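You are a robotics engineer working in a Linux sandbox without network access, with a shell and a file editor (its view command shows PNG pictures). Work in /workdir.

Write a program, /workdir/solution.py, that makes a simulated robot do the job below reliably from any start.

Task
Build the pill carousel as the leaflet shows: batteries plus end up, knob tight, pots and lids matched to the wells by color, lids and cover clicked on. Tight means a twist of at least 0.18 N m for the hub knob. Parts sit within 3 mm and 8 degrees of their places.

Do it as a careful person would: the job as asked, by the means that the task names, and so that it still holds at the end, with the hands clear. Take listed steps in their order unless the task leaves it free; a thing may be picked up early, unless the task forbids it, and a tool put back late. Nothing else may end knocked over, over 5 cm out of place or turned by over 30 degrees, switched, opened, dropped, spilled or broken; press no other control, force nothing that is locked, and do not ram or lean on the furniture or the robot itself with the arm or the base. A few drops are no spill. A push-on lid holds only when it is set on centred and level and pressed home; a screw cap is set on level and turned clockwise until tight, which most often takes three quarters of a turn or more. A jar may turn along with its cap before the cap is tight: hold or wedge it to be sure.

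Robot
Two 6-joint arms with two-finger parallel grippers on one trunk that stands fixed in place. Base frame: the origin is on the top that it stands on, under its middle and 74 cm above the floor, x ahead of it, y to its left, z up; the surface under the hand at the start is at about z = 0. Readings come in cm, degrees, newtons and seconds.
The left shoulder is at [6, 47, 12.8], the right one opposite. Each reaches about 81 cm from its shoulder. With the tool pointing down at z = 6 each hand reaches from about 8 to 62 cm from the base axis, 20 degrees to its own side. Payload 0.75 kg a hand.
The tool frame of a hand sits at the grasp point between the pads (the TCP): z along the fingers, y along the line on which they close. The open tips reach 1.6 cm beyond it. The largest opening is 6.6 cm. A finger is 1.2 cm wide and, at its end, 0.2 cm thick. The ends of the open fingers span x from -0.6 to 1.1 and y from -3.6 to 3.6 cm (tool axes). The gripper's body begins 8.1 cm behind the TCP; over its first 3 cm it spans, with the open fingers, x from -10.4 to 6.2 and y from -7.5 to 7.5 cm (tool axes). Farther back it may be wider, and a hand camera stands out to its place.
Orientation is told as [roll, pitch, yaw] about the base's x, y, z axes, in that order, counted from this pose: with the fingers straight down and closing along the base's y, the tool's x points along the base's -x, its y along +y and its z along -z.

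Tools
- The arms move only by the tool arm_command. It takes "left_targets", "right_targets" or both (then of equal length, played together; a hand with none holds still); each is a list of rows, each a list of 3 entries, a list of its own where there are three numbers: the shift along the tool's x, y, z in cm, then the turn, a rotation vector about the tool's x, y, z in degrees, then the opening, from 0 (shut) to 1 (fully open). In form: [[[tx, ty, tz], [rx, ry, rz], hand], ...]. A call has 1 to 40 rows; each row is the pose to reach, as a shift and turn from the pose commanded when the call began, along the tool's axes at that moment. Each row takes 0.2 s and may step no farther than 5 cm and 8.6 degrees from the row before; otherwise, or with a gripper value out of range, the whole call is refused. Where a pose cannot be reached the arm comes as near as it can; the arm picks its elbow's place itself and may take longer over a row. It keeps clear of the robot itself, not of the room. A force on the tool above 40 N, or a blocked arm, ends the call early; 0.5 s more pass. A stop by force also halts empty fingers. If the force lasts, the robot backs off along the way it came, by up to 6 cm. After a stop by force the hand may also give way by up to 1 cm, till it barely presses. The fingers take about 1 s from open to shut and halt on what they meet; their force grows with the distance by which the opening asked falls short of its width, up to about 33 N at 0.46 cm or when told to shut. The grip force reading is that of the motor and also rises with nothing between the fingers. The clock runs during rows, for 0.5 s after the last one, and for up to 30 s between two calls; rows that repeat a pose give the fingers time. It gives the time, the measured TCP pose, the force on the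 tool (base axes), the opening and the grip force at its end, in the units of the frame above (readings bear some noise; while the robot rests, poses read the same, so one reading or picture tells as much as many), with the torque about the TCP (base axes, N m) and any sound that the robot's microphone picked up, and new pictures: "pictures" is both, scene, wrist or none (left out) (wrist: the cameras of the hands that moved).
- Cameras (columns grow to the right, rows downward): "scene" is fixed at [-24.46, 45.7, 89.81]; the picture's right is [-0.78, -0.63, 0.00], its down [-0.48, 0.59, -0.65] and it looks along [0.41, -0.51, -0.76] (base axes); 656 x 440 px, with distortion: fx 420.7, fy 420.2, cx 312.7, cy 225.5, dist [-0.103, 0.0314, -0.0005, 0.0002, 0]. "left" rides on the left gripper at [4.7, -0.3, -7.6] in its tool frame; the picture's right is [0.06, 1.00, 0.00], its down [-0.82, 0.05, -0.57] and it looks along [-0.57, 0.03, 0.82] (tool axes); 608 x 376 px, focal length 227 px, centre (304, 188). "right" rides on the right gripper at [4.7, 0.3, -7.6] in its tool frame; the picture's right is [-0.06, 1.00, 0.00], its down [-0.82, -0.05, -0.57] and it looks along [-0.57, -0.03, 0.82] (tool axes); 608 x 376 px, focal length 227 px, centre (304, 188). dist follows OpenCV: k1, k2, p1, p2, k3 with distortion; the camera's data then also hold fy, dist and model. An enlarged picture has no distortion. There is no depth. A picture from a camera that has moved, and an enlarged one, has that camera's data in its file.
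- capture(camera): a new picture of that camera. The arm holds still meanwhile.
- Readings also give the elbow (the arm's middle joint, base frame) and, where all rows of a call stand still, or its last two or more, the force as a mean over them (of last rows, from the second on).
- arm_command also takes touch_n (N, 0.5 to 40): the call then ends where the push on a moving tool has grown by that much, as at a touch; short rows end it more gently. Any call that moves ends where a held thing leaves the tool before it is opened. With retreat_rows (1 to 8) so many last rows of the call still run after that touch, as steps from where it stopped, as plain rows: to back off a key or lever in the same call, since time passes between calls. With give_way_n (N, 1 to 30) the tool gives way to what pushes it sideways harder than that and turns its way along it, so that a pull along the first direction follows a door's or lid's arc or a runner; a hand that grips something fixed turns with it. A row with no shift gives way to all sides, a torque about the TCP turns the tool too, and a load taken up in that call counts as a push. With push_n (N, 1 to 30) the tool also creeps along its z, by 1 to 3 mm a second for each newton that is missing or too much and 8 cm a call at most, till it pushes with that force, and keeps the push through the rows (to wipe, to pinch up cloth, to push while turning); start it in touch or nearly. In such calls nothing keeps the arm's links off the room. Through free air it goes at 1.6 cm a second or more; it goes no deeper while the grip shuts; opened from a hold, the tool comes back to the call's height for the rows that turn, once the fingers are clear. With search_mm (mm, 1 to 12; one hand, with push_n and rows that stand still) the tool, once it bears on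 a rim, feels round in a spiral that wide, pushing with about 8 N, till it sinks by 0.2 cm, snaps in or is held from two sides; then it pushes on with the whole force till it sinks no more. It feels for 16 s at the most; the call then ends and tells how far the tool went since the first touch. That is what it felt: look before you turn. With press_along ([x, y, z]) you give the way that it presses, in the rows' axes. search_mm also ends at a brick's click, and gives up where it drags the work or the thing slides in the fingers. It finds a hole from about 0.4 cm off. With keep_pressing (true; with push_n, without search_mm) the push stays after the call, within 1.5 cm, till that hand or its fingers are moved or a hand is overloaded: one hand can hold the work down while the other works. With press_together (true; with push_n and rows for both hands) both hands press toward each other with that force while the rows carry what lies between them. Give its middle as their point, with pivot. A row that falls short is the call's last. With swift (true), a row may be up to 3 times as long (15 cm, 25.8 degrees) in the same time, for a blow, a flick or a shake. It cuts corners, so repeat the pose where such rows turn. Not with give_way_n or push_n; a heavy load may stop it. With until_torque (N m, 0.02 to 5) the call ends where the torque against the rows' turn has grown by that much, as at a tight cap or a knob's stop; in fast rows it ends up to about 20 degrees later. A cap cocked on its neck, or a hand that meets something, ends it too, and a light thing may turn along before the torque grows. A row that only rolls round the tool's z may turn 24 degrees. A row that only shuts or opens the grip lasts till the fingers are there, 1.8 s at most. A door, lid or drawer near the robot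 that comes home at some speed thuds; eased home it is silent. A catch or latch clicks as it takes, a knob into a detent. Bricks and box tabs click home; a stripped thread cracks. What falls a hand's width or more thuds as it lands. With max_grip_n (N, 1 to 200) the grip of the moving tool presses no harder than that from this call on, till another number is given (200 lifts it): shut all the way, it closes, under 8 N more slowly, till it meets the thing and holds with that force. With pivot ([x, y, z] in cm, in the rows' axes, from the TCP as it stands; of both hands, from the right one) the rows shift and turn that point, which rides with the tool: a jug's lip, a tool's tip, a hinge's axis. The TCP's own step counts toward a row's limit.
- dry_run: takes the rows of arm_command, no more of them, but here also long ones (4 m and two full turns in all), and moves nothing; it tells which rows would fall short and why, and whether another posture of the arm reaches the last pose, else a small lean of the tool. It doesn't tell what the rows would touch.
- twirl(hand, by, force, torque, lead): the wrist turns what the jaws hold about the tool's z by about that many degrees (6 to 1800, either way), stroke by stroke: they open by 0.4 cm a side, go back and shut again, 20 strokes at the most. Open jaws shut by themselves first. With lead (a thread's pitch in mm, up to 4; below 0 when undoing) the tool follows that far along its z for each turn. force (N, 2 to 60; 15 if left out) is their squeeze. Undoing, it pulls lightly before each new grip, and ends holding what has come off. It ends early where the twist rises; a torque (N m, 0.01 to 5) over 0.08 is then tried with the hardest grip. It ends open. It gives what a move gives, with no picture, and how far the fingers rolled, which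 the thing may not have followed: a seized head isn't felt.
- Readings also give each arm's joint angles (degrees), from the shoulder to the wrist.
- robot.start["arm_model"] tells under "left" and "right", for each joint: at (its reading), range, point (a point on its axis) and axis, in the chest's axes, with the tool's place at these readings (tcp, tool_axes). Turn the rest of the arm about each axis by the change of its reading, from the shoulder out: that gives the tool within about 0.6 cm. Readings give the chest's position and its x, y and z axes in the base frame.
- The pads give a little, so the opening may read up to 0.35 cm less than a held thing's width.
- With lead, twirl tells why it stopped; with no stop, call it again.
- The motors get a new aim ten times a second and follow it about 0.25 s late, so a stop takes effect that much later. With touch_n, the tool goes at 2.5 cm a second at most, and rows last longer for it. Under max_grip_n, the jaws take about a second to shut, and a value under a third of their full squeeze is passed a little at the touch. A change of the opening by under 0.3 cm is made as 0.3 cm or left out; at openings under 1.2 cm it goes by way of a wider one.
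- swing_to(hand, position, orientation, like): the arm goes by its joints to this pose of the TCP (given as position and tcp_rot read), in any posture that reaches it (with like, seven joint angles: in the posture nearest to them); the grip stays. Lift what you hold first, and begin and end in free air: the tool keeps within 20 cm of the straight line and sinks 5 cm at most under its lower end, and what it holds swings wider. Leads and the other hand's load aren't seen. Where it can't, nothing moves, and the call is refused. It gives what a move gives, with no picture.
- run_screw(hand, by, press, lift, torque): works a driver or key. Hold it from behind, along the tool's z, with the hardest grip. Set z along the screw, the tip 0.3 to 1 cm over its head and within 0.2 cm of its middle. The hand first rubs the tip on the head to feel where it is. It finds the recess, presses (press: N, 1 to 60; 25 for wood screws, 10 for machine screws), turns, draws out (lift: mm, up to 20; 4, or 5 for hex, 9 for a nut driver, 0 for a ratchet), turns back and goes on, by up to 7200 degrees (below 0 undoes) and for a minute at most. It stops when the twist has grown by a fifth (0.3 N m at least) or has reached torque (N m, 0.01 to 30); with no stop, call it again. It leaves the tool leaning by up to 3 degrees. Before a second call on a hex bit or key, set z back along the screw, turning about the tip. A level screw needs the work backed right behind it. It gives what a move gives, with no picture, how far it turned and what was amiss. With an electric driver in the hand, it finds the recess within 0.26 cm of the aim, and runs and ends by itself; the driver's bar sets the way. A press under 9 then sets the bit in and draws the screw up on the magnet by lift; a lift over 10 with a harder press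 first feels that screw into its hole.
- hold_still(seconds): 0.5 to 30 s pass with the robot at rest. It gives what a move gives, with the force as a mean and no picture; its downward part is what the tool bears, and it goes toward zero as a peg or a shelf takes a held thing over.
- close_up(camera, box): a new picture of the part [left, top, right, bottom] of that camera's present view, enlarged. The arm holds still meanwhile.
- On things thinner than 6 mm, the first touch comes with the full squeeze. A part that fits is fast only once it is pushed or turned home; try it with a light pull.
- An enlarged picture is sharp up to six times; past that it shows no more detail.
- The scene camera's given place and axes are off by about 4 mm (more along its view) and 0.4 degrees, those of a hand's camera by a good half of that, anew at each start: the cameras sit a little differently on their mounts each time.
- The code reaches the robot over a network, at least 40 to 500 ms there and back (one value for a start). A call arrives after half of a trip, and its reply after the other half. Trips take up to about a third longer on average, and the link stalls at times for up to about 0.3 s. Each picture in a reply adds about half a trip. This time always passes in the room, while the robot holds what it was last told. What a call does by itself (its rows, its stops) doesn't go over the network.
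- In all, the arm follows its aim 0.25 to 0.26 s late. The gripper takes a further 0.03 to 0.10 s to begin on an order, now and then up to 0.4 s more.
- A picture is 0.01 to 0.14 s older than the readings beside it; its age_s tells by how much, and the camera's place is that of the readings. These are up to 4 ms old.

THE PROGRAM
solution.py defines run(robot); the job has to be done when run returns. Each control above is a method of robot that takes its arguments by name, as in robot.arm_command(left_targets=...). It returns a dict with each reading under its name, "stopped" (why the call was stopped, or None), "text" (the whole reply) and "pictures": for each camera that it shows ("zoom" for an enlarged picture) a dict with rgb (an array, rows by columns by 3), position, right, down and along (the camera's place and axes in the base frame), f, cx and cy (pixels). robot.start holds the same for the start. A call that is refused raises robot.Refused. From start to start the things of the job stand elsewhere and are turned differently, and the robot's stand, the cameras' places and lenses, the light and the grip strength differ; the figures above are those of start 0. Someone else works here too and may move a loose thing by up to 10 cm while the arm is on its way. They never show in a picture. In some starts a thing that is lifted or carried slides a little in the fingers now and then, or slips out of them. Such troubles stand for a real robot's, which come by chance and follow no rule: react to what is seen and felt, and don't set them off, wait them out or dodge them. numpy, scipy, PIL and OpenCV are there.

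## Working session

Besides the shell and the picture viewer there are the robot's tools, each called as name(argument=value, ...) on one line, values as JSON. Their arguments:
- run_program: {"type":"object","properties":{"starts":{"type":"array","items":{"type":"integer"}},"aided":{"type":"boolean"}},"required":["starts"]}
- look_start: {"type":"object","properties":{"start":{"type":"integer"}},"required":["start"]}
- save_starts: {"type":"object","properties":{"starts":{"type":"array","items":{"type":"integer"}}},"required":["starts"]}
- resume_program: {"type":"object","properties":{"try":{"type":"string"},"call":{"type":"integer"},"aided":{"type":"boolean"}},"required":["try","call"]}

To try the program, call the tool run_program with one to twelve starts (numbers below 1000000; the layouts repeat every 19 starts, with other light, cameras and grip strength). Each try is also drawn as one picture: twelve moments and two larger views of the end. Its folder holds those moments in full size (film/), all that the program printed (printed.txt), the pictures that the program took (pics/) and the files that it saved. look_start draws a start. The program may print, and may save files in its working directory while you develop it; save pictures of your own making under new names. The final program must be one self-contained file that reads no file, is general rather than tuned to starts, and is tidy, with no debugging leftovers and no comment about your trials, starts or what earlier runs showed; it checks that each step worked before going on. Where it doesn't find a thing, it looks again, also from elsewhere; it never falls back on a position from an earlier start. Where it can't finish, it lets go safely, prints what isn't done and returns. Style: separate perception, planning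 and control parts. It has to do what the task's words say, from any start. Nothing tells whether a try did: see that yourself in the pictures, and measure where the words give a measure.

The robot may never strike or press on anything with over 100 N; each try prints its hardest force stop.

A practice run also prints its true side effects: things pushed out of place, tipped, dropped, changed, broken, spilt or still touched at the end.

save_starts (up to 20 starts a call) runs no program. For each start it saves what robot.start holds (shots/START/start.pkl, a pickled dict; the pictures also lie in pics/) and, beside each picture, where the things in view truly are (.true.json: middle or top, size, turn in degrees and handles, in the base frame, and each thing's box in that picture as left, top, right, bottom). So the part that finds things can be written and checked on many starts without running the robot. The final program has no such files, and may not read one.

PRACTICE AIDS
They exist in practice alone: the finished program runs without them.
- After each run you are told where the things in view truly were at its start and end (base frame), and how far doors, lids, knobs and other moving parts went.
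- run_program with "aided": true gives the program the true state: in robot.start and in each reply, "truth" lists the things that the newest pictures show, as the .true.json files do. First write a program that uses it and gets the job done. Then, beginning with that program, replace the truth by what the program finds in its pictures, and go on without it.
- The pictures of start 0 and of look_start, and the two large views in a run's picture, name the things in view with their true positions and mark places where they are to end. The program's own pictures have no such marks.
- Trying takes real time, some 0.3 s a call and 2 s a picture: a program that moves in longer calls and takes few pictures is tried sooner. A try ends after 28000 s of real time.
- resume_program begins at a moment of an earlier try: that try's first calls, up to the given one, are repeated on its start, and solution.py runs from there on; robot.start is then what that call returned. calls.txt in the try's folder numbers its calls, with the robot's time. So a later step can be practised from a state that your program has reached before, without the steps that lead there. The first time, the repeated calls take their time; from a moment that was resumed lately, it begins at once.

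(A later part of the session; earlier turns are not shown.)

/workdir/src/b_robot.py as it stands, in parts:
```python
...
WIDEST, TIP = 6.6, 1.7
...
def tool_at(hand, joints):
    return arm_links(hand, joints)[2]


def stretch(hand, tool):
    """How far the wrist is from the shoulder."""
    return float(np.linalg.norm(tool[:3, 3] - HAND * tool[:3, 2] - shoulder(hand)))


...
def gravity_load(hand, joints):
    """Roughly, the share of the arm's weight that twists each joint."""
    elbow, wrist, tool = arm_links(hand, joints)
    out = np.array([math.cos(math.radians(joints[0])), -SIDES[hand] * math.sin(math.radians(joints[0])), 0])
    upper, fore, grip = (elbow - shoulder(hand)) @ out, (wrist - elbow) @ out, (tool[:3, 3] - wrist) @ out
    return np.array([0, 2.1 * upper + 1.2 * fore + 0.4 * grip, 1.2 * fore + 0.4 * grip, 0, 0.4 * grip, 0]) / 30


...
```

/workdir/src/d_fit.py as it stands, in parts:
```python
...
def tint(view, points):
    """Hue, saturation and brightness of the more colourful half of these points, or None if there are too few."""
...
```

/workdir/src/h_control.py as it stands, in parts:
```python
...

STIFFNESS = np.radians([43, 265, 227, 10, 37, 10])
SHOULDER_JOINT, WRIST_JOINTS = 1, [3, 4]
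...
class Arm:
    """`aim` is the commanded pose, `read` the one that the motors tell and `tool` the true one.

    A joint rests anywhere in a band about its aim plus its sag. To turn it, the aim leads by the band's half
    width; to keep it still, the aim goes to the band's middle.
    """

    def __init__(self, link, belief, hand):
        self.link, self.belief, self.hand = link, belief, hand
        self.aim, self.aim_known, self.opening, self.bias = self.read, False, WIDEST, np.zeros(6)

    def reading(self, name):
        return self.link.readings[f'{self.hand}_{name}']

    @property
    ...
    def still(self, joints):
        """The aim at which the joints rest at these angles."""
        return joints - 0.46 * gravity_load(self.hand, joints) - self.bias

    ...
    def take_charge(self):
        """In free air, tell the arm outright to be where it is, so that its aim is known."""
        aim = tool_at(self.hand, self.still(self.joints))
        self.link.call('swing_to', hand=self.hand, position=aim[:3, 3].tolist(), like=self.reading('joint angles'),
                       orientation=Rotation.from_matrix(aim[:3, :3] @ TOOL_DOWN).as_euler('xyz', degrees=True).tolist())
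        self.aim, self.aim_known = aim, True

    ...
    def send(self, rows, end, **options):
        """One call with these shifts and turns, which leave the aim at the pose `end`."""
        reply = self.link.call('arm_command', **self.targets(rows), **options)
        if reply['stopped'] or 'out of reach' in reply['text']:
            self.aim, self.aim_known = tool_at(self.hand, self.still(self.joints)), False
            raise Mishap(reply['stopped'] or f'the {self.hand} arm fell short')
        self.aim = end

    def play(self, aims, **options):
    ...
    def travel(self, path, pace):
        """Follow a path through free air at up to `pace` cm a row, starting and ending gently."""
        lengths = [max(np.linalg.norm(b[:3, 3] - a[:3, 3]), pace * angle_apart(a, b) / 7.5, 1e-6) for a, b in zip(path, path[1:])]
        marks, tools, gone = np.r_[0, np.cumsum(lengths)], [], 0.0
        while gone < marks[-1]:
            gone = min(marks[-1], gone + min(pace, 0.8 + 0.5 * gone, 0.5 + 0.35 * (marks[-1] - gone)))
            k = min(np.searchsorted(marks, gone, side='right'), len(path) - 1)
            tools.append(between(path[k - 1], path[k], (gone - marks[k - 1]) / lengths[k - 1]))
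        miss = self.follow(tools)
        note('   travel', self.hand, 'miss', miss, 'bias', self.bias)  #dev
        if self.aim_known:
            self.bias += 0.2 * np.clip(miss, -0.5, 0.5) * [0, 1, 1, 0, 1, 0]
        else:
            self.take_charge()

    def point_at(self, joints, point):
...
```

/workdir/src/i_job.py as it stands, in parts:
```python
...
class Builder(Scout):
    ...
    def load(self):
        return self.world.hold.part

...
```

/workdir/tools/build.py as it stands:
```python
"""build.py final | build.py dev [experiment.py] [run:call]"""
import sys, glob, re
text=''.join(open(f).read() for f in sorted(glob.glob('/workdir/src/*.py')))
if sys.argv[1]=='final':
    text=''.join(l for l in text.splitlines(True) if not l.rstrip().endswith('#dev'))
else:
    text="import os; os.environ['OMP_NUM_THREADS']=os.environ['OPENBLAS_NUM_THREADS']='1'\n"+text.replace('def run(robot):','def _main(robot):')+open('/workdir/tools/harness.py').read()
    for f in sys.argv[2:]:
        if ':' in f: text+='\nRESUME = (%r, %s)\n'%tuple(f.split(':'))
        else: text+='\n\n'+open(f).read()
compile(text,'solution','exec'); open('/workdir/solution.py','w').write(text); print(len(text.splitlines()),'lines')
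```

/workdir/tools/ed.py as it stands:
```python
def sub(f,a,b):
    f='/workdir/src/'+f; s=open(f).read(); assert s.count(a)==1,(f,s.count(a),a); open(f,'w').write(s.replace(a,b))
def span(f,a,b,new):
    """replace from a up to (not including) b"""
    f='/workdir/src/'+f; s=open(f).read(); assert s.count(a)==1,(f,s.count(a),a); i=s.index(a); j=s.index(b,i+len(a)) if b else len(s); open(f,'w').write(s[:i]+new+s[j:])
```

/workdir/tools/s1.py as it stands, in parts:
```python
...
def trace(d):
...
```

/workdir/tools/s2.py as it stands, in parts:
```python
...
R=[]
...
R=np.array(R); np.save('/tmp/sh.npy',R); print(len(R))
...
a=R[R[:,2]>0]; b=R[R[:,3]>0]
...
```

```bash
cd /workdir/tools; sed -i '/matplotlib/d;/^fig,ax/d;/^ax\[/d;/^plt/d' s2.py; cat >> s2.py <<'EOF'
for k in np.unique(R[:,0]):
    for s in (1,-1):
        x=a[(a[:,0]==k)&(a[:,1]==s)]; y=b[(b[:,0]==k)&(b[:,1]==s)]
        if len(x)>5: print(int(k),s,len(x),'J4 mean %.2f sd %.2f'%(x[:,4].mean(),x[:,4].std()),'fit',np.linalg.lstsq(np.c_[x[:,9],x[:,10],np.ones(len(x))],x[:,4],rcond=None)[0],'| J5 mean %.2f sd %.2f'%(y[:,5].mean(),y[:,5].std()),'J3 %.2f J2 %.2f'%(y[:,6].mean(),y[:,7].mean()))
EOF
python s2.py
```

```text
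984
[ 0.04 -0.09  0.02] 0.22018461464676486 0.18695470681606438
[ 0.   -0.04 -0.45  0.02] 0.2763371647729379 0.19922007111090168
0 -1 52 J4 mean 0.18 sd 0.11 fit [ 0.01 -0.02  0.18] | J5 mean -0.25 sd 0.25 J3 0.68 J2 -0.48
1 1 28 J4 mean -0.02 sd 0.11 fit [-0.01 -0.12  0.03] | J5 mean 0.02 sd 0.23 J3 -0.04 J2 0.09
2 1 8 J4 mean -0.07 sd 0.09 fit [ 0.12  0.03 -0.15] | J5 mean 0.00 sd 0.23 J3 0.06 J2 0.01
3 1 19 J4 mean -0.02 sd 0.13 fit [ 0.03  0.04 -0.08] | J5 mean 0.10 sd 0.18 J3 0.05 J2 0.02
4 -1 21 J4 mean -0.02 sd 0.12 fit [-0.69 -0.09  0.13] | J5 mean 0.01 sd 0.16 J3 0.12 J2 -0.09
5 1 11 J4 mean 0.05 sd 0.12 fit [0.04 0.06 0.01] | J5 mean 0.13 sd 0.15 J3 -0.03 J2 0.02
5 -1 18 J4 mean 0.23 sd 0.14 fit [0.08 0.14 0.27] | J5 mean 0.04 sd 0.23 J3 0.13 J2 -0.09
6 1 17 J4 mean -0.06 sd 0.17 fit [ 0.04 -0.01  0.01] | J5 mean 0.16 sd 0.13 J3 0.03 J2 0.09
6 -1 10 J4 mean -0.09 sd 0.12 fit [-2.63 -2.36  0.17] | J5 mean -0.03 sd 0.24 J3 0.14 J2 -0.01
7 1 18 J4 mean -0.00 sd 0.13 fit [ 0.02 -0.09 -0.04] | J5 mean 0.04 sd 0.22 J3 0.02 J2 0.01
7 -1 10 J4 mean 0.15 sd 0.10 fit [0.02 0.02 0.16] | J5 mean -0.15 sd 0.18 J3 0.18 J2 -0.13
8 1 7 J4 mean -0.01 sd 0.10 fit [-0.11 -0.18  0.12] | J5 mean 0.03 sd 0.24 J3 0.05 J2 0.04
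8 -1 16 J4 mean -0.11 sd 0.13 fit [ 0.06  0.08 -0.06] | J5 mean 0.32 sd 0.28 J3 -0.33 J2 0.01
9 1 21 J4 mean 0.08 sd 0.17 fit [ 0.02 -0.18 -0.02] | J5 mean 0.02 sd 0.20 J3 0.07 J2 0.05
9 -1 19 J4 mean -0.29 sd 0.10 fit [ 0.04 -0.04 -0.31] | J5 mean -0.08 sd 0.19 J3 0.40 J2 -0.20
10 1 14 J4 mean 0.01 sd 0.15 fit [ 0.02 -0.15 -0.05] | J5 mean 0.06 sd 0.16 J3 0.07 J2 0.03
10 -1 98 J4 mean 0.36 sd 0.15 fit [0.08 0.16 0.27] | J5 mean -0.33 sd 0.26 J3 0.87 J2 -0.43
11 1 13 J4 mean -0.07 sd 0.17 fit [-0.17 -0.5   0.04] | J5 mean -0.17 sd 0.40 J3 0.44 J2 0.04
11 -1 16 J4 mean 0.02 sd 0.08 fit [ 0.   -0.09  0.02] | J5 mean 0.06 sd 0.23 J3 -0.06 J2 0.09
12 -1 24 J4 mean -0.02 sd 0.16 fit [ 0.06 -0.17 -0.02] | J5 mean -0.03 sd 0.16 J3 0.10 J2 -0.02
13 1 12 J4 mean 0.06 sd 0.09 fit [ 0.4   0.01 -0.17] | J5 mean 0.12 sd 0.21 J3 0.12 J2 -0.03
13 -1 40 J4 mean 0.11 sd 0.08 fit [0.04 0.02 0.11] | J5 mean -0.19 sd 0.27 J3 0.60 J2 -0.52
14 1 36 J4 mean 0.07 sd 0.12 fit [0.05 0.06 0.03] | J5 mean 0.03 sd 0.20 J3 0.01 J2 -0.01
15 1 20 J4 mean 0.04 sd 0.13 fit [ 0.04 -0.02 -0.  ] | J5 mean -0.01 sd 0.27 J3 0.05 J2 0.09
15 -1 44 J4 mean -0.37 sd 0.16 fit [-0.2  -0.92 -0.51] | J5 mean 0.12 sd 0.27 J3 -0.61 J2 0.37
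16 1 7 J4 mean 0.04 sd 0.12 fit [0.16 1.21 0.24] | J5 mean 0.10 sd 0.10 J3 0.01 J2 0.12
16 -1 28 J4 mean -0.02 sd 0.12 fit [-0.57 -0.17  0.53] | J5 mean 0.15 sd 0.20 J3 -0.12 J2 0.04
17 1 16 J4 mean -0.11 sd 0.11 fit [-0.15  0.07 -0.17] | J5 mean 0.05 sd 0.16 J3 0.09 J2 0.04
17 -1 9 J4 mean 0.02 sd 0.07 fit [0.07 0.24 0.07] | J5 mean -0.14 sd 0.32 J3 0.43 J2 -0.14
18 1 28 J4 mean -0.03 sd 0.13 fit [-0.38 -0.05  0.11] | J5 mean 0.02 sd 0.22 J3 0.02 J2 0.07
19 1 11 J4 mean -0.06 sd 0.06 fit [-0.27 -0.04 -0.04] | J5 mean -0.15 sd 0.25 J3 0.32 J2 -0.18
19 -1 37 J4 mean 0.15 sd 0.09 fit [0.05 0.03 0.16] | J5 mean 0.10 sd 0.21 J3 -0.12 J2 0.00
```

```bash
cd /workdir/tools; cat > s3.py <<'EOF'
from s1 import *
for run,h in (('027_start82','right'),('025_start57','right'),('027_start88','right')):
    print(run); log=pickle.load(open('/workdir/runs/'+run+'/log.pkl','rb'))
    print('swings',[(n,a['hand'][0]) for n,(name,a,r) in enumerate(log) if name=='swing_to'])
    cs=[c for c in trace('/workdir/runs/'+run) if c['h']==h]
    for i in range(0,len(cs),20):
        g=cs[i:i+20]; lag=np.array([c['after']-c['aims'][-1]-.46*gravity_load(h,c['after']) for c in g])
        print(g[0]['n'],np.median(lag,axis=0),'stretch %.0f'%np.median([stretch(h,tool_at(h,c['after'])) for c in g]))
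n=[n for n,(name,a,r) in enumerate(log) if name=='swing_to'][-1]
print(log[n][1],log[n][2]['text'][:700],log[n-1][2].get('time_s'))
EOF
python s3.py
```

```text
027_start82
swings [(2, 'l'), (4, 'r'), (140, 'l'), (278, 'l')]
6 [-0.04  0.03  0.14 -0.01 -0.    0.01] stretch 49
94 [-0.   -0.11  0.11  0.02  0.06 -0.09] stretch 54
153 [ 0.01 -0.34  0.33  0.22  0.03 -0.11] stretch 53
175 [-0.01 -0.15  0.24  0.22  0.25 -0.29] stretch 43
321 [-0.04 -0.26  0.31  0.28  0.15 -0.5 ] stretch 39
393 [ 0.08 -0.31  0.75  0.37 -0.08 -0.16] stretch 55
415 [ 0.06 -0.26  0.55  0.31  0.15 -0.2 ] stretch 55
443 [ 0.01 -0.34  0.68  0.2   0.03 -0.25] stretch 57
470 [-0.01 -0.11  0.37  0.23  0.08 -0.19] stretch 48
521 [-0.03 -0.06  0.33  0.03  0.02 -0.12] stretch 48
595 [-0.02 -0.18  0.56  0.26 -0.06 -0.12] stretch 53
646 [ 0.09 -0.28  0.82  0.35 -0.25 -0.01] stretch 57
671 [ 0.07 -0.48  1.    0.45 -0.4  -0.08] stretch 57
694 [ 0.05 -0.49  1.    0.39 -0.51 -0.12] stretch 57
716 [ 0.07 -0.48  0.98  0.37 -0.43 -0.03] stretch 57
739 [ 0.02 -0.45  0.91  0.38 -0.3  -0.05] stretch 57
761 [ 0.06 -0.48  0.99  0.31 -0.36  0.01] stretch 57
786 [ 0.04 -0.6   1.06  0.24 -0.4  -0.09] stretch 58
810 [ 0.01 -0.26  1.17  0.21 -0.52 -0.06] stretch 59
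025_start57
swings [(2, 'l'), (4, 'r'), (270, 'l')]
6 [-0.04  0.07 -0.03 -0.01  0.06  0.01] stretch 44
108 [-0.    0.04  0.01  0.03  0.01 -0.04] stretch 46
148 [-0.01 -0.01  0.04 -0.01  0.01 -0.03] stretch 45
172 [-0.   -0.22  0.21  0.07 -0.05 -0.05] stretch 47
287 [-0.04 -0.09  0.16  0.05 -0.03 -0.33] stretch 44
333 [ 0.02 -0.42  0.56  0.1  -0.19 -0.14] stretch 55
360 [ 0.04 -0.33  0.4   0.03 -0.02 -0.06] stretch 51
389 [ 0.03 -0.26  0.36  0.12 -0.07 -0.22] stretch 51
416 [ 0.02 -0.59  0.77  0.16 -0.26 -0.17] stretch 57
441 [-0.   -0.34  0.48  0.16 -0.05 -0.2 ] stretch 43
492 [ 0.11 -0.6   1.12  0.17 -0.53  0.02] stretch 56
515 [ 0.1  -0.63  0.63  0.03 -0.3  -0.07] stretch 54
539 [ 0.03 -0.3   0.55  0.13 -0.2  -0.01] stretch 51
564 [ 0.04 -0.5   0.63  0.17 -0.12 -0.3 ] stretch 51
589 [ 0.04 -0.41  0.63  0.19 -0.31 -0.11] stretch 51
613 [ 0.09 -0.55  0.85  0.12 -0.28  0.03] stretch 56
637 [ 0.03 -0.64  0.47  0.17 -0.24 -0.03] stretch 57
027_start88
swings [(2, 'l'), (4, 'r'), (246, 'l')]
6 [ 0.03  0.04  0.1   0.   -0.02  0.01] stretch 48
94 [ 0.05  0.24 -0.01 -0.09 -0.23  0.17] stretch 43
287 [ 0.14  0.28 -0.18 -0.3  -0.09  0.3 ] stretch 45
352 [ 0.04  0.42 -0.49 -0.32  0.1   0.15] stretch 55
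378 [ 0.16  0.28 -0.43 -0.33  0.16  0.22] stretch 55
403 [ 0.14  0.48 -0.33 -0.39  0.01  0.3 ] stretch 57
430 [ 0.06  0.31 -0.47 -0.26 -0.02  0.13] stretch 49
480 [ 0.02  0.35 -0.43 -0.22  0.07  0.21] stretch 49
550 [-0.    0.28 -0.52 -0.4  -0.02  0.18] stretch 53
598 [ 0.05  0.42 -0.74 -0.44  0.15  0.25] stretch 57
620 [ 0.06  0.27 -0.44 -0.23  0.08  0.05] stretch 56
647 [ 0.08  0.29 -0.45 -0.19  0.09  0.04] stretch 57
672 [ 0.01  0.42 -0.54 -0.25  0.03 -0.04] stretch 59
{'hand': 'left', 'position': [31.648394940862694, 41.337226883120756, 20.701832288488276], 'like': [12.4, -17.5, 0.0, 113.4, 0.0, 85.2, -0.4], 'orientation': [0.005091388644687715, -0.08538685163391602, -12.699955825811188]} time_s: 520.1
left_position: [31.5, 41.38, 20.13]
left_tcp_rot: [0.0, 1.1, -12.7]
left_contact_force: [2.2, -1.1, -2.0]
left_ft_torque: [0.04, -0.14, -0.02]
left_finger_gap: 4.63
left_finger_force: 0.0
left_joint angles: [12.4, -17.5, 0.0, 113.4, 0.0, 85.2, -0.4]
left_elbow: [2.71, 47.7, 43.21]
right_position: [31.82, -40.9, 20.15]
right_tcp_rot: [2.4, 0.9, 7.4]
right_contact_force: [0.2, 0.4, -0.5]
right_ft_torque: [0.0, 0.0, -0.01]
right_finger_gap: 3.74
right_finger_force: 0.0
right_joint angles: [11.4, -17.0, 0.0, 112.9, 2.5, 84.8, 3.8]
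right_elbow: [3.01, -47.6, 43.19]
chest position: [-0.01, 0.02, 12.79]
chest axes: [[1.0, 0.0, 0.0], [0.0, 1.0, 0.0], [0.0, 0.0, 1.0]] 519.3
```

```bash
cd /workdir; cat > tools/sh.sh <<'EOF'
#!/bin/bash
# sh.sh RUN FROM TO
awk -F'[][ ]' -v a=$2 -v b=$3 '$2>=a && $2<=b' /workdir/runs/$1/notes.txt | grep -v "verify\|audit\|cand \|sup 0.00 0\|travel " | sed 's/tint.*//; s/ [0-9]*s\]/]/; s/  */ /g' | cut -c1-${4:-175} | awk '/line up/{sub(/.*line up/,""); s=s $0; next} {if(s!="")print "      LU",s; s=""; print}'
EOF
chmod +x tools/sh.sh; tools/sh.sh 027_start86 258 312; echo; tools/sh.sh 027_start88 366 398
```

```text
[259 p53] STOPPED stopped in row 12 (left hand): the torque grew by the amount asked; the commanded pose is now the measured one
[261 p53] nip [-0.05, -0.25, 0.57] 2.29 3.17 
[262 p53] nip [0.0, -0.14, 0.59] 2.37 3.17 
[262 p53] HOME knob [-0.04 -0.1 0.17]
[264 p53] slide off [ 0.05 -0.18 -0.03] F [3.5, -4.9, 2.3]
[264 p53] CHECKPOINT 264 green pot
[264 p53] MOVE green pot right cost 3.24 lean 20.00 twist 79.88 3.72 play 0.90 0.90 stop None
[269 p54] observe green pot right sup 0.79 163 miss [ 0.04 0.19 -0.13] [ 0.44 -0.96 -0. ] sur 1.11 now [ 2.43 -28.15 -0.28] 
[271 p54] slide off [0.04 0.06 0.05] F [0.9, 1.8, -3.0]
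      LU  0 [0.04 0.04]
[272 p54] slide off [ 0.01 0.09 -0. ] F [1.7, 1.2, -2.3]
[273 p54] gripped green pot gap 3.60 33.00 off [-0.09 0.11 0.04]
[275 p55] in hand green pot sup 0.79 224 firm pos [0.9 0. 3.32] moved [-0.04 -0.02 0.12] [ 0.72 0.25 -0.26] 
[275 p55] observe wheel right sup 0.63 1241 miss [ 0.21 -0.23 -0.19] [ 0.03 -0.49 -0.12] sur 2.31 now [ 0.07 0.11 -0.2 ] 
[276 p55] slide off [-0.34 0.07 0.19] F [-3.9, -5.2, -1.4]
[277 p56] in hand green pot sup 0.80 245 firm pos [ 0.82 -0.03 3.38] moved [-0.06 -0.01 0.13] [ 0.64 0.09 -0.17] 
[277 p56] observe wheel right sup 0.62 984 miss [-0.01 0. -0.06] [ 0.17 -0.46 0.19] sur 1.41 now [ 0.07 0.11 -0.07] 
      LU  0 [-0.33 0.07] 1 [0.08 0.23] 2 [-0.04 0.02]
[280 p56] dip moved [-0.04 -0.35 0.14 0.04 0.25 0.03]
[280 p56] ENTRY green pot 0.55 -0.30 [38.89 4.8 3.7 ] F [-3.8, -6.8, -2.8] stretch 55.82 
[281 p56] dip moved [-0.01 -0.53 -0.16 0.11 0.33 -0.06]
[281 p56] ENTRY green pot 0.90 -0.27 [38.84 4.77 3.73] F [-6.1, -9.3, -2.4] stretch 55.85 
[282 p56] dip moved [ 0.03 -0.31 -0.17 -0.24 -0.41 0.06]
[283 p56] slide off [-0.22 0.05 0.15] F [1.3, 3.1, -0.5]
[284 p57] in hand green pot sup 0.81 242 firm pos [ 0.79 -0.04 3.38] moved [-0.06 -0.01 0.14] [ 0.63 0.04 -0.18] 
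[284 p57] observe wheel right sup 0.61 986 miss [-0.04 -0.04 -0.05] [ 0.18 -0.48 -0.1 ] sur 1.64 now [ 0.08 0.1 -0.18] 
      LU  0 [-0.16 0.17] 1 [-0.01 0.08]
[286 p57] dip moved [ 0.03 -0.2 -0.06 -0.07 -0.18 0.14]
[286 p57] ENTRY green pot 0.55 -0.27 [38.92 4.96 3.73] F [1.9, 2.6, -1.3] stretch 55.88 
[287 p57] dip moved [-0.02 -0.54 -0.01 0.02 0.36 -0.12]
[287 p57] ENTRY green pot 0.90 -0.37 [38.86 4.83 3.63] F [-6.7, -11.0, -1.9] stretch 55.88 
[288 p57] dip moved [-0.01 -0.46 -0.07 -0.11 -0.27 -0.03]
[289 p57] slide off [-0.25 -0.08 0.21] F [-2.2, -4.4, -1.7]
[290 p58] in hand green pot sup 0.80 244 firm pos [ 0.78 -0.05 3.39] moved [-0.07 -0.01 0.14] [ 0.57 0.02 -0.18] 
[290 p58] observe wheel right sup 0.60 929 miss [-0.01 0.01 -0.04] [ 0.09 -0.46 0.06] sur 1.29 now [ 0.08 0.1 -0.15] 
      LU  0 [-0.28 -0.16] 1 [0.04 0.19] 2 [0.04 0.04]
[293 p58] dip moved [ 0.03 -0.39 0.05 0.25 0.18 -0.01]
[293 p58] ENTRY green pot 0.55 -0.18 [38.81 4.97 3.82] F [-5.7, -9.1, -2.8] stretch 55.78 
[294 p58] dip moved [-0. -0.11 -0.44 -0.26 -0.13 -0.07]
[294 p58] ENTRY green pot 0.90 -0.49 [38.98 5.06 3.51] F [2.8, 4.9, 1.5] stretch 55.87 
[295 p58] dip moved [ 0.03 -0.22 0.18 0.01 -0.34 0.13]
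[295 p58] MISHAP the green pot does not go in 
[297 p58] slide off [-0.04 0.01 0.42] F [7.4, 7.4, 3.0]
[297 p58] MOVE green pot right cost 0.32 lean 19.91 twist False 3.75 play 0.00 0.90 stop None
[299 p59] in hand green pot sup 0.80 227 firm pos [ 0.8 -0.07 3.36] moved [-0.04 -0.01 0.11] [ 0.63 0.23 -0.28] 
[299 p59] observe wheel right sup 0.62 1110 miss [ 0.06 0.09 -0.02] [ 0.19 -0.19 0.64] sur 1.01 now [0.08 0.1 0.31] 
[300 p59] slide off [-0.24 -0.16 -0.26] F [-2.4, -3.8, -2.1]
[301 p60] in hand green pot sup 0.79 254 firm pos [ 0.77 -0.05 3.38] moved [-0.06 -0. 0.13] [ 0.48 0.04 -0.17] 
[301 p60] observe wheel right sup 0.63 783 miss [-0.01 0.05 -0.02] [-0.08 -0.31 -0.09] sur 1.09 now [0.07 0.1 0.25] 
[302 p60] dip moved [-0. -0.52 -0.37 -0. 0.05 0.1 ]
      LU  0 [-0.16 -0.04] 1 [0.06 0.12] 2 [0.04 0.11] 3 [-0.03 0.11] 4 [0.04 0.13] 5 [0.06 0.22] 6 [0.09 0.22]
[309 p60] dip moved [ 0.03 -0.57 0.39 -0.08 0.11 0.04]
[309 p60] ENTRY green pot 0.55 -0.20 [38.88 5.11 3.8 ] F [1.6, 2.7, -1.2] stretch 55.77 
[310 p60] dip moved [ 0.02 -0.19 -0.1 -0.01 -0.16 0.02]
[310 p60] ENTRY green pot 0.90 -0.61 [38.88 5.15 3.39] F [4.9, 8.8, 1.8] stretch 55.79 
[311 p60] slide off [-0.06 0.04 0.3 ] F [-4.1, -7.2, -2.1]
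[311 p60] HOME green pot [-0.05 0.06 0.11]

[366 p73] slide off [ 0.11 0.32 -0.1 ] F [3.8, 5.0, -1.6]
[367 p73] gripped pink pot gap 3.67 30.90 off [ 0.11 0.24 -0.11]
[369 p74] in hand pink pot sup 0.67 217 firm pos [0.9 0.07 3.19] moved [ 0.13 0.06 -0.02] [-0.29 0.71 0.09] 
[369 p74] observe wheel right sup 0.62 577 miss [ 0.02 -0.04 0.04] [ 0.95 -0.18 0.02] sur 1.88 now [ 0.05 -0.04 -1.83] 
[370 p74] slide off [0.22 0.2 0.43] F [4.7, 7.3, 1.5]
[371 p75] in hand pink pot sup 0.65 215 firm pos [0.89 0.07 3.17] moved [ 0.14 0.06 -0.02] [-0.24 0.91 0.1 ] 
[371 p75] observe wheel right sup 0.58 494 miss [0. 0.03 0.03] [ 1.27 -0.28 0.11] sur 2.73 now [ 0.05 -0.04 -1.78] 
[372 p75] dip moved [ 0. 0.25 -0.04 -0.01 0.56 -0.08]
      LU  0 [ 0.14 -0.02] 1 [ 0.13 -0.01] 2 [ 0.16 -0.11] 3 [ 0.12 -0.11] 4 [ 0.03 -0.24] 5 [ 0.03 -0.3 ] 6 [ 0.03 -0.17]
[379 p75] dip moved [-0.01 0.06 -0.12 0.06 -0.15 -0.04]
[379 p75] ENTRY pink pot 0.55 -0.54 [30. 4. 3.46] F [3.1, 5.9, 0.7] stretch 55.03 
[380 p75] slide off [ 0.01 -0.04 0.79] F [-2.8, -6.7, 4.2]
[380 p75] MISHAP the pink pot does not go home 
[382 p75] slide off [0.07 0.17 0.17] F [4.9, 11.7, 1.0]
[382 p75] MOVE pink pot right cost 0.82 lean 11.07 twist False 39.16 play 0.00 0.90 stop None
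[384 p76] in hand pink pot sup 0.62 218 firm pos [0.89 0.06 3.14] moved [ 0.16 0.05 -0.03] [-0.11 1.11 0.09] 
[384 p76] observe wheel right sup 0.59 535 miss [-0.09 0.01 -0.08] [ 0.4 -0.07 0.31] sur 2.28 now [ 0.05 -0.04 -1.59] 
[385 p76] slide off [-0.12 0.1 0.13] F [1.2, 2.3, 0.3]
[386 p77] in hand pink pot sup 0.61 223 firm pos [0.93 0.05 3.1 ] moved [ 0.17 0.05 -0.04] [-0.17 1.25 0.09] 
[386 p77] observe wheel right sup 0.60 451 miss [-0. 0.05 0.02] [ 0.8 -0.01 0.07] sur 1.57 now [ 0.05 -0.04 -1.57] 
      LU  0 [-0.13 0.05] 1 [ 0.14 -0.1 ] 2 [0.21 0.09] 3 [ 0.13 -0.07] 4 [ 0.05 -0.22] 5 [ 0.04 -0.28] 6 [ 0.11 -0.09]
[393 p77] dip moved [-0.03 -0.17 -0.17 0.01 -0.07 -0.02]
[393 p77] ENTRY pink pot 0.55 -0.28 [30.03 4.05 3.72] F [-5.2, -9.5, -1.7] stretch 55.46 
[394 p77] dip moved [-0.01 0.12 -0.09 0.09 0.04 -0.02]
[394 p77] ENTRY pink pot 0.90 -0.96 [29.97 3.98 3.04] F [-1.7, -4.0, -1.0] stretch 55.48 
[395 p77] slide off [ 0.05 -0.05 0.31] F [4.0, 7.4, 3.6]
[395 p77] HOME pink pot [ 0.06 -0.06 0.11]
[398 p77] slide off [ 0.06 -0.04 0.38] F [-4.4, -7.5, -2.6]
```

```bash
cd /workdir; for r in runs/027_start* runs/025_start*; do grep -A40 "MISHAP the fingers missed\|MISHAP.*not where\|left the tool" $r/notes.txt | grep "SEARCH\|found\|MISHAP" | cut -c1-110 | sed "s|^|${r: -7} |"; done; tools/sh.sh 027_start84 76 100 200
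```

```text
start78 [224 p46 711s] MISHAP the fingers missed the green pot 
start78 [226 p46 714s] SEARCH green pot [ 23.75 -36.07]
start78 [229 p47 718s] found green pot [ 29.38 -36.55   0.04] sup 0.92 [129.     0.71   0.11]
start80 [109 p38 503s] MISHAP the fingers missed the cover 
start80 [111 p38 506s] SEARCH cover [46.22 51.81]
start80 [114 p39 511s] found cover [41.46 58.49 63.8 ] sup 0.87 [10.91  0.06  0.77]
start82 [359 p70 987s] MISHAP the fingers missed the orange pot 
start82 [361 p70 989s] SEARCH orange pot [17.89 -1.54]
start82 [365 p71 996s] found orange pot [11.44 -6.86  0.03] sup 0.88 [23.12  0.91  0.42]
start84 [83 p27 458s] MISHAP stopped in row 7 (left hand): the held thing left the tool; the commanded pose is now the
start84 [86 p27 461s] SEARCH battery [14.97 19.41]
start84 [90 p28 466s] found battery [14.09 27.83 -0.06] sup 0.69 [333.33   0.09   0.39]
start87 [101 p31 370s] MISHAP the fingers missed the cover 
start87 [103 p31 372s] SEARCH cover [38.77 56.77]
start87 [106 p32 376s] found cover [44.89 54.97 93.1 ] sup 0.87 [25.71  0.03  0.88]
start88 [153 p41 497s] MISHAP the fingers missed the wheel 
start88 [155 p41 499s] SEARCH wheel [39.63 34.18]
start88 [158 p42 504s] found wheel [ 43.4   40.09 -61.26] sup 0.76 [22.5   0.06  0.54]
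start89 [91 p30 336s] MISHAP the fingers missed the cover 
start89 [93 p30 339s] SEARCH cover [24.48 46.52]
start89 [96 p31 349s] found cover [33.51 44.19 42.46] sup 0.91 [0. 0. 1.]
start57 [56 p23 159s] MISHAP the fingers missed the battery 
start57 [58 p23 162s] SEARCH battery [ 7.89 31.85]
start57 [61 p24 167s] found battery [16.38 31.8   0.04] sup 0.70 [220.     0.01   0.98]
start58 [142 p39 284s] MISHAP the base was not where it had been heard: snap
start58 [148 p41 295s] MISHAP the base was not where it had been heard: snap
start58 [154 p43 306s] MISHAP the base was not where it had been heard: snap
start59 [227 p45 550s] MISHAP stopped in row 1 (left hand): the held thing left the tool; the commanded pose is now th
start59 [230 p45 555s] SEARCH knob [22.3   5.13]
start59 [245 p51 583s] SEARCH knob [22.3   5.13]
start60 [92 p30 204s] MISHAP the fingers missed the cover 
start60 [94 p30 207s] SEARCH cover [35.32 56.94]
start60 [97 p31 212s] found cover [  35.83   48.48 -178.29] sup 0.79 [218.18   0.06   0.75]
start66 [154 p41 304s] MISHAP stopped in row 6 (left hand): the held thing left the tool; the commanded pose is now th
start66 [157 p41 307s] SEARCH wheel [40.57 33.51]
start66 [161 p42 311s] found wheel [ 40.73  34.14 -79.1 ] sup 0.75 [24.    0.13  0.62]
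start72 [195 p51 422s] MISHAP the knob is not where it was 
start72 [196 p51 424s] SEARCH knob [19.27 40.47]
start72 [199 p52 428s] found knob [17.84 32.93 -0.02] sup 0.75 [248.57   0.09   0.16]
[78 p27] observe battery left sup 0.62 129 miss [-0.17 0.05 0.2 ] [ 0.33 -0.42 0. ] sur 0.88 now [13.88 30.93 0.09] 
[80 p27] slide off [-0.02 -0.01 0.07] F [1.5, -2.0, -1.2]
      LU  0 [-0.04 0.02]
[81 p27] slide off [-0.05 0.09 -0.1 ] F [-2.4, 1.3, -1.5]
[82 p27] gripped battery gap 2.48 27.70 off [-0.05 0.1 -0.09]
[83 p27] STOPPED stopped in row 7 (left hand): the held thing left the tool; the commanded pose is now the measured one
[83 p27] MISHAP stopped in row 7 (left hand): the held thing left the tool; the commanded pose is now the measured one 
[86 p27] slide off [0.03 0. 0.08] F [1.0, -1.4, -0.1]
[86 p27] SEARCH battery [14.97 19.41]
[90 p28] found battery [14.09 27.83 -0.06] sup 0.69 [333.33 0.09 0.39]
[90 p28] MOVE battery left cost 3.13 lean -0.00 twist 6.98 2.38 play 0.90 0.90 stop [16.5 1.5]
[92 p29] observe battery left sup 0.67 131 miss [-0.01 -0. 0.11] [ 0.22 -0.35 -0. ] sur 0.55 now [14.08 27.82 0. ] 
[94 p29] slide off [0.09 0.01 0.04] F [0.8, 0.3, -2.4]
      LU  0 [0.09 0.03]
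[95 p29] slide off [-0.05 0.01 -0.01] F [0.3, -1.7, -1.5]
[96 p29] gripped battery gap 2.48 27.90 off [-0.02 0.01 0. ]
[98 p30] in hand battery sup 0.72 237 firm pos [ 0.21 -0.01 4.72] moved [ 0.04 -0.02 0.02] [-0.47 -0.03 -0.01] 
[99 p30] slide off [-0.1 -0.07 -0. ] F [-0.8, 1.9, -1.9]
```

```bash
cd /workdir/tools; cat > /tmp/e2.py <<'EOF'
from ed import *
sub('h_control.py', "[43, 265, 227, 10, 37, 10]", "[43, 265, 227, 37, 37, 22]")
sub('h_control.py', """    A joint rests anywhere in a band about its aim plus its sag. To turn it, the aim leads by the band's half
    width; to keep it still, the aim goes to the band's middle.
""", """    A joint rests anywhere in a band about its aim plus its sag. To turn it, the aim leads by the band's half
    width; to keep it still, the aim goes to the band's middle. Rows only tell changes of the aim, so their
    small errors add up: `drift` counts the calls since the aim was last set outright.
""")
sub('h_control.py', "self.aim, self.aim_known, self.opening, self.bias = self.read, False, WIDEST, np.zeros(6)", "self.aim, self.drift, self.opening, self.bias = self.read, math.inf, WIDEST, np.zeros(6)")
sub('h_control.py', "self.aim, self.aim_known = aim, True", "self.aim, self.drift = aim, 0")
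sub('h_control.py', "self.aim, self.aim_known = tool_at(self.hand, self.still(self.joints)), False", "self.aim, self.drift = tool_at(self.hand, self.still(self.joints)), math.inf")
sub('h_control.py', "        self.aim = end\n", "        self.aim, self.drift = end, self.drift + 1\n")
sub('h_control.py', """        if self.aim_known:
            self.bias += 0.2 * np.clip(miss, -0.5, 0.5) * [0, 1, 1, 0, 1, 0]
        else:
            self.take_charge()
""", """        if self.drift < math.inf:
            self.bias += 0.15 * np.clip(miss, -0.5, 0.5) * [0, 1, 1, 0, 1, 0]
        if self.drift > 10:
            with contextlib.suppress(Mishap):
                self.take_charge()
""")
EOF
PYTHONPATH=. python /tmp/e2.py; cd ..; python tools/build.py dev; grep -h "CHECKPOINT" runs/027_start94/notes.txt | awk '{print $5,$6,$7}' | tr '\n' ';'
```

```text
2246 lines
44 battery ;62 battery ;83 cover ;108 bushing ;130 wheel ;151 knob ;165 knob down;214 green pot;234 yellow pot;254 orange pot;272 red pot;292 pink pot;312 purple pot;330 blue pot;352 green lid;378 yellow lid;405 orange lid;430 red lid;455 pink lid;481 purple lid;505 blue lid;534 all in;
```

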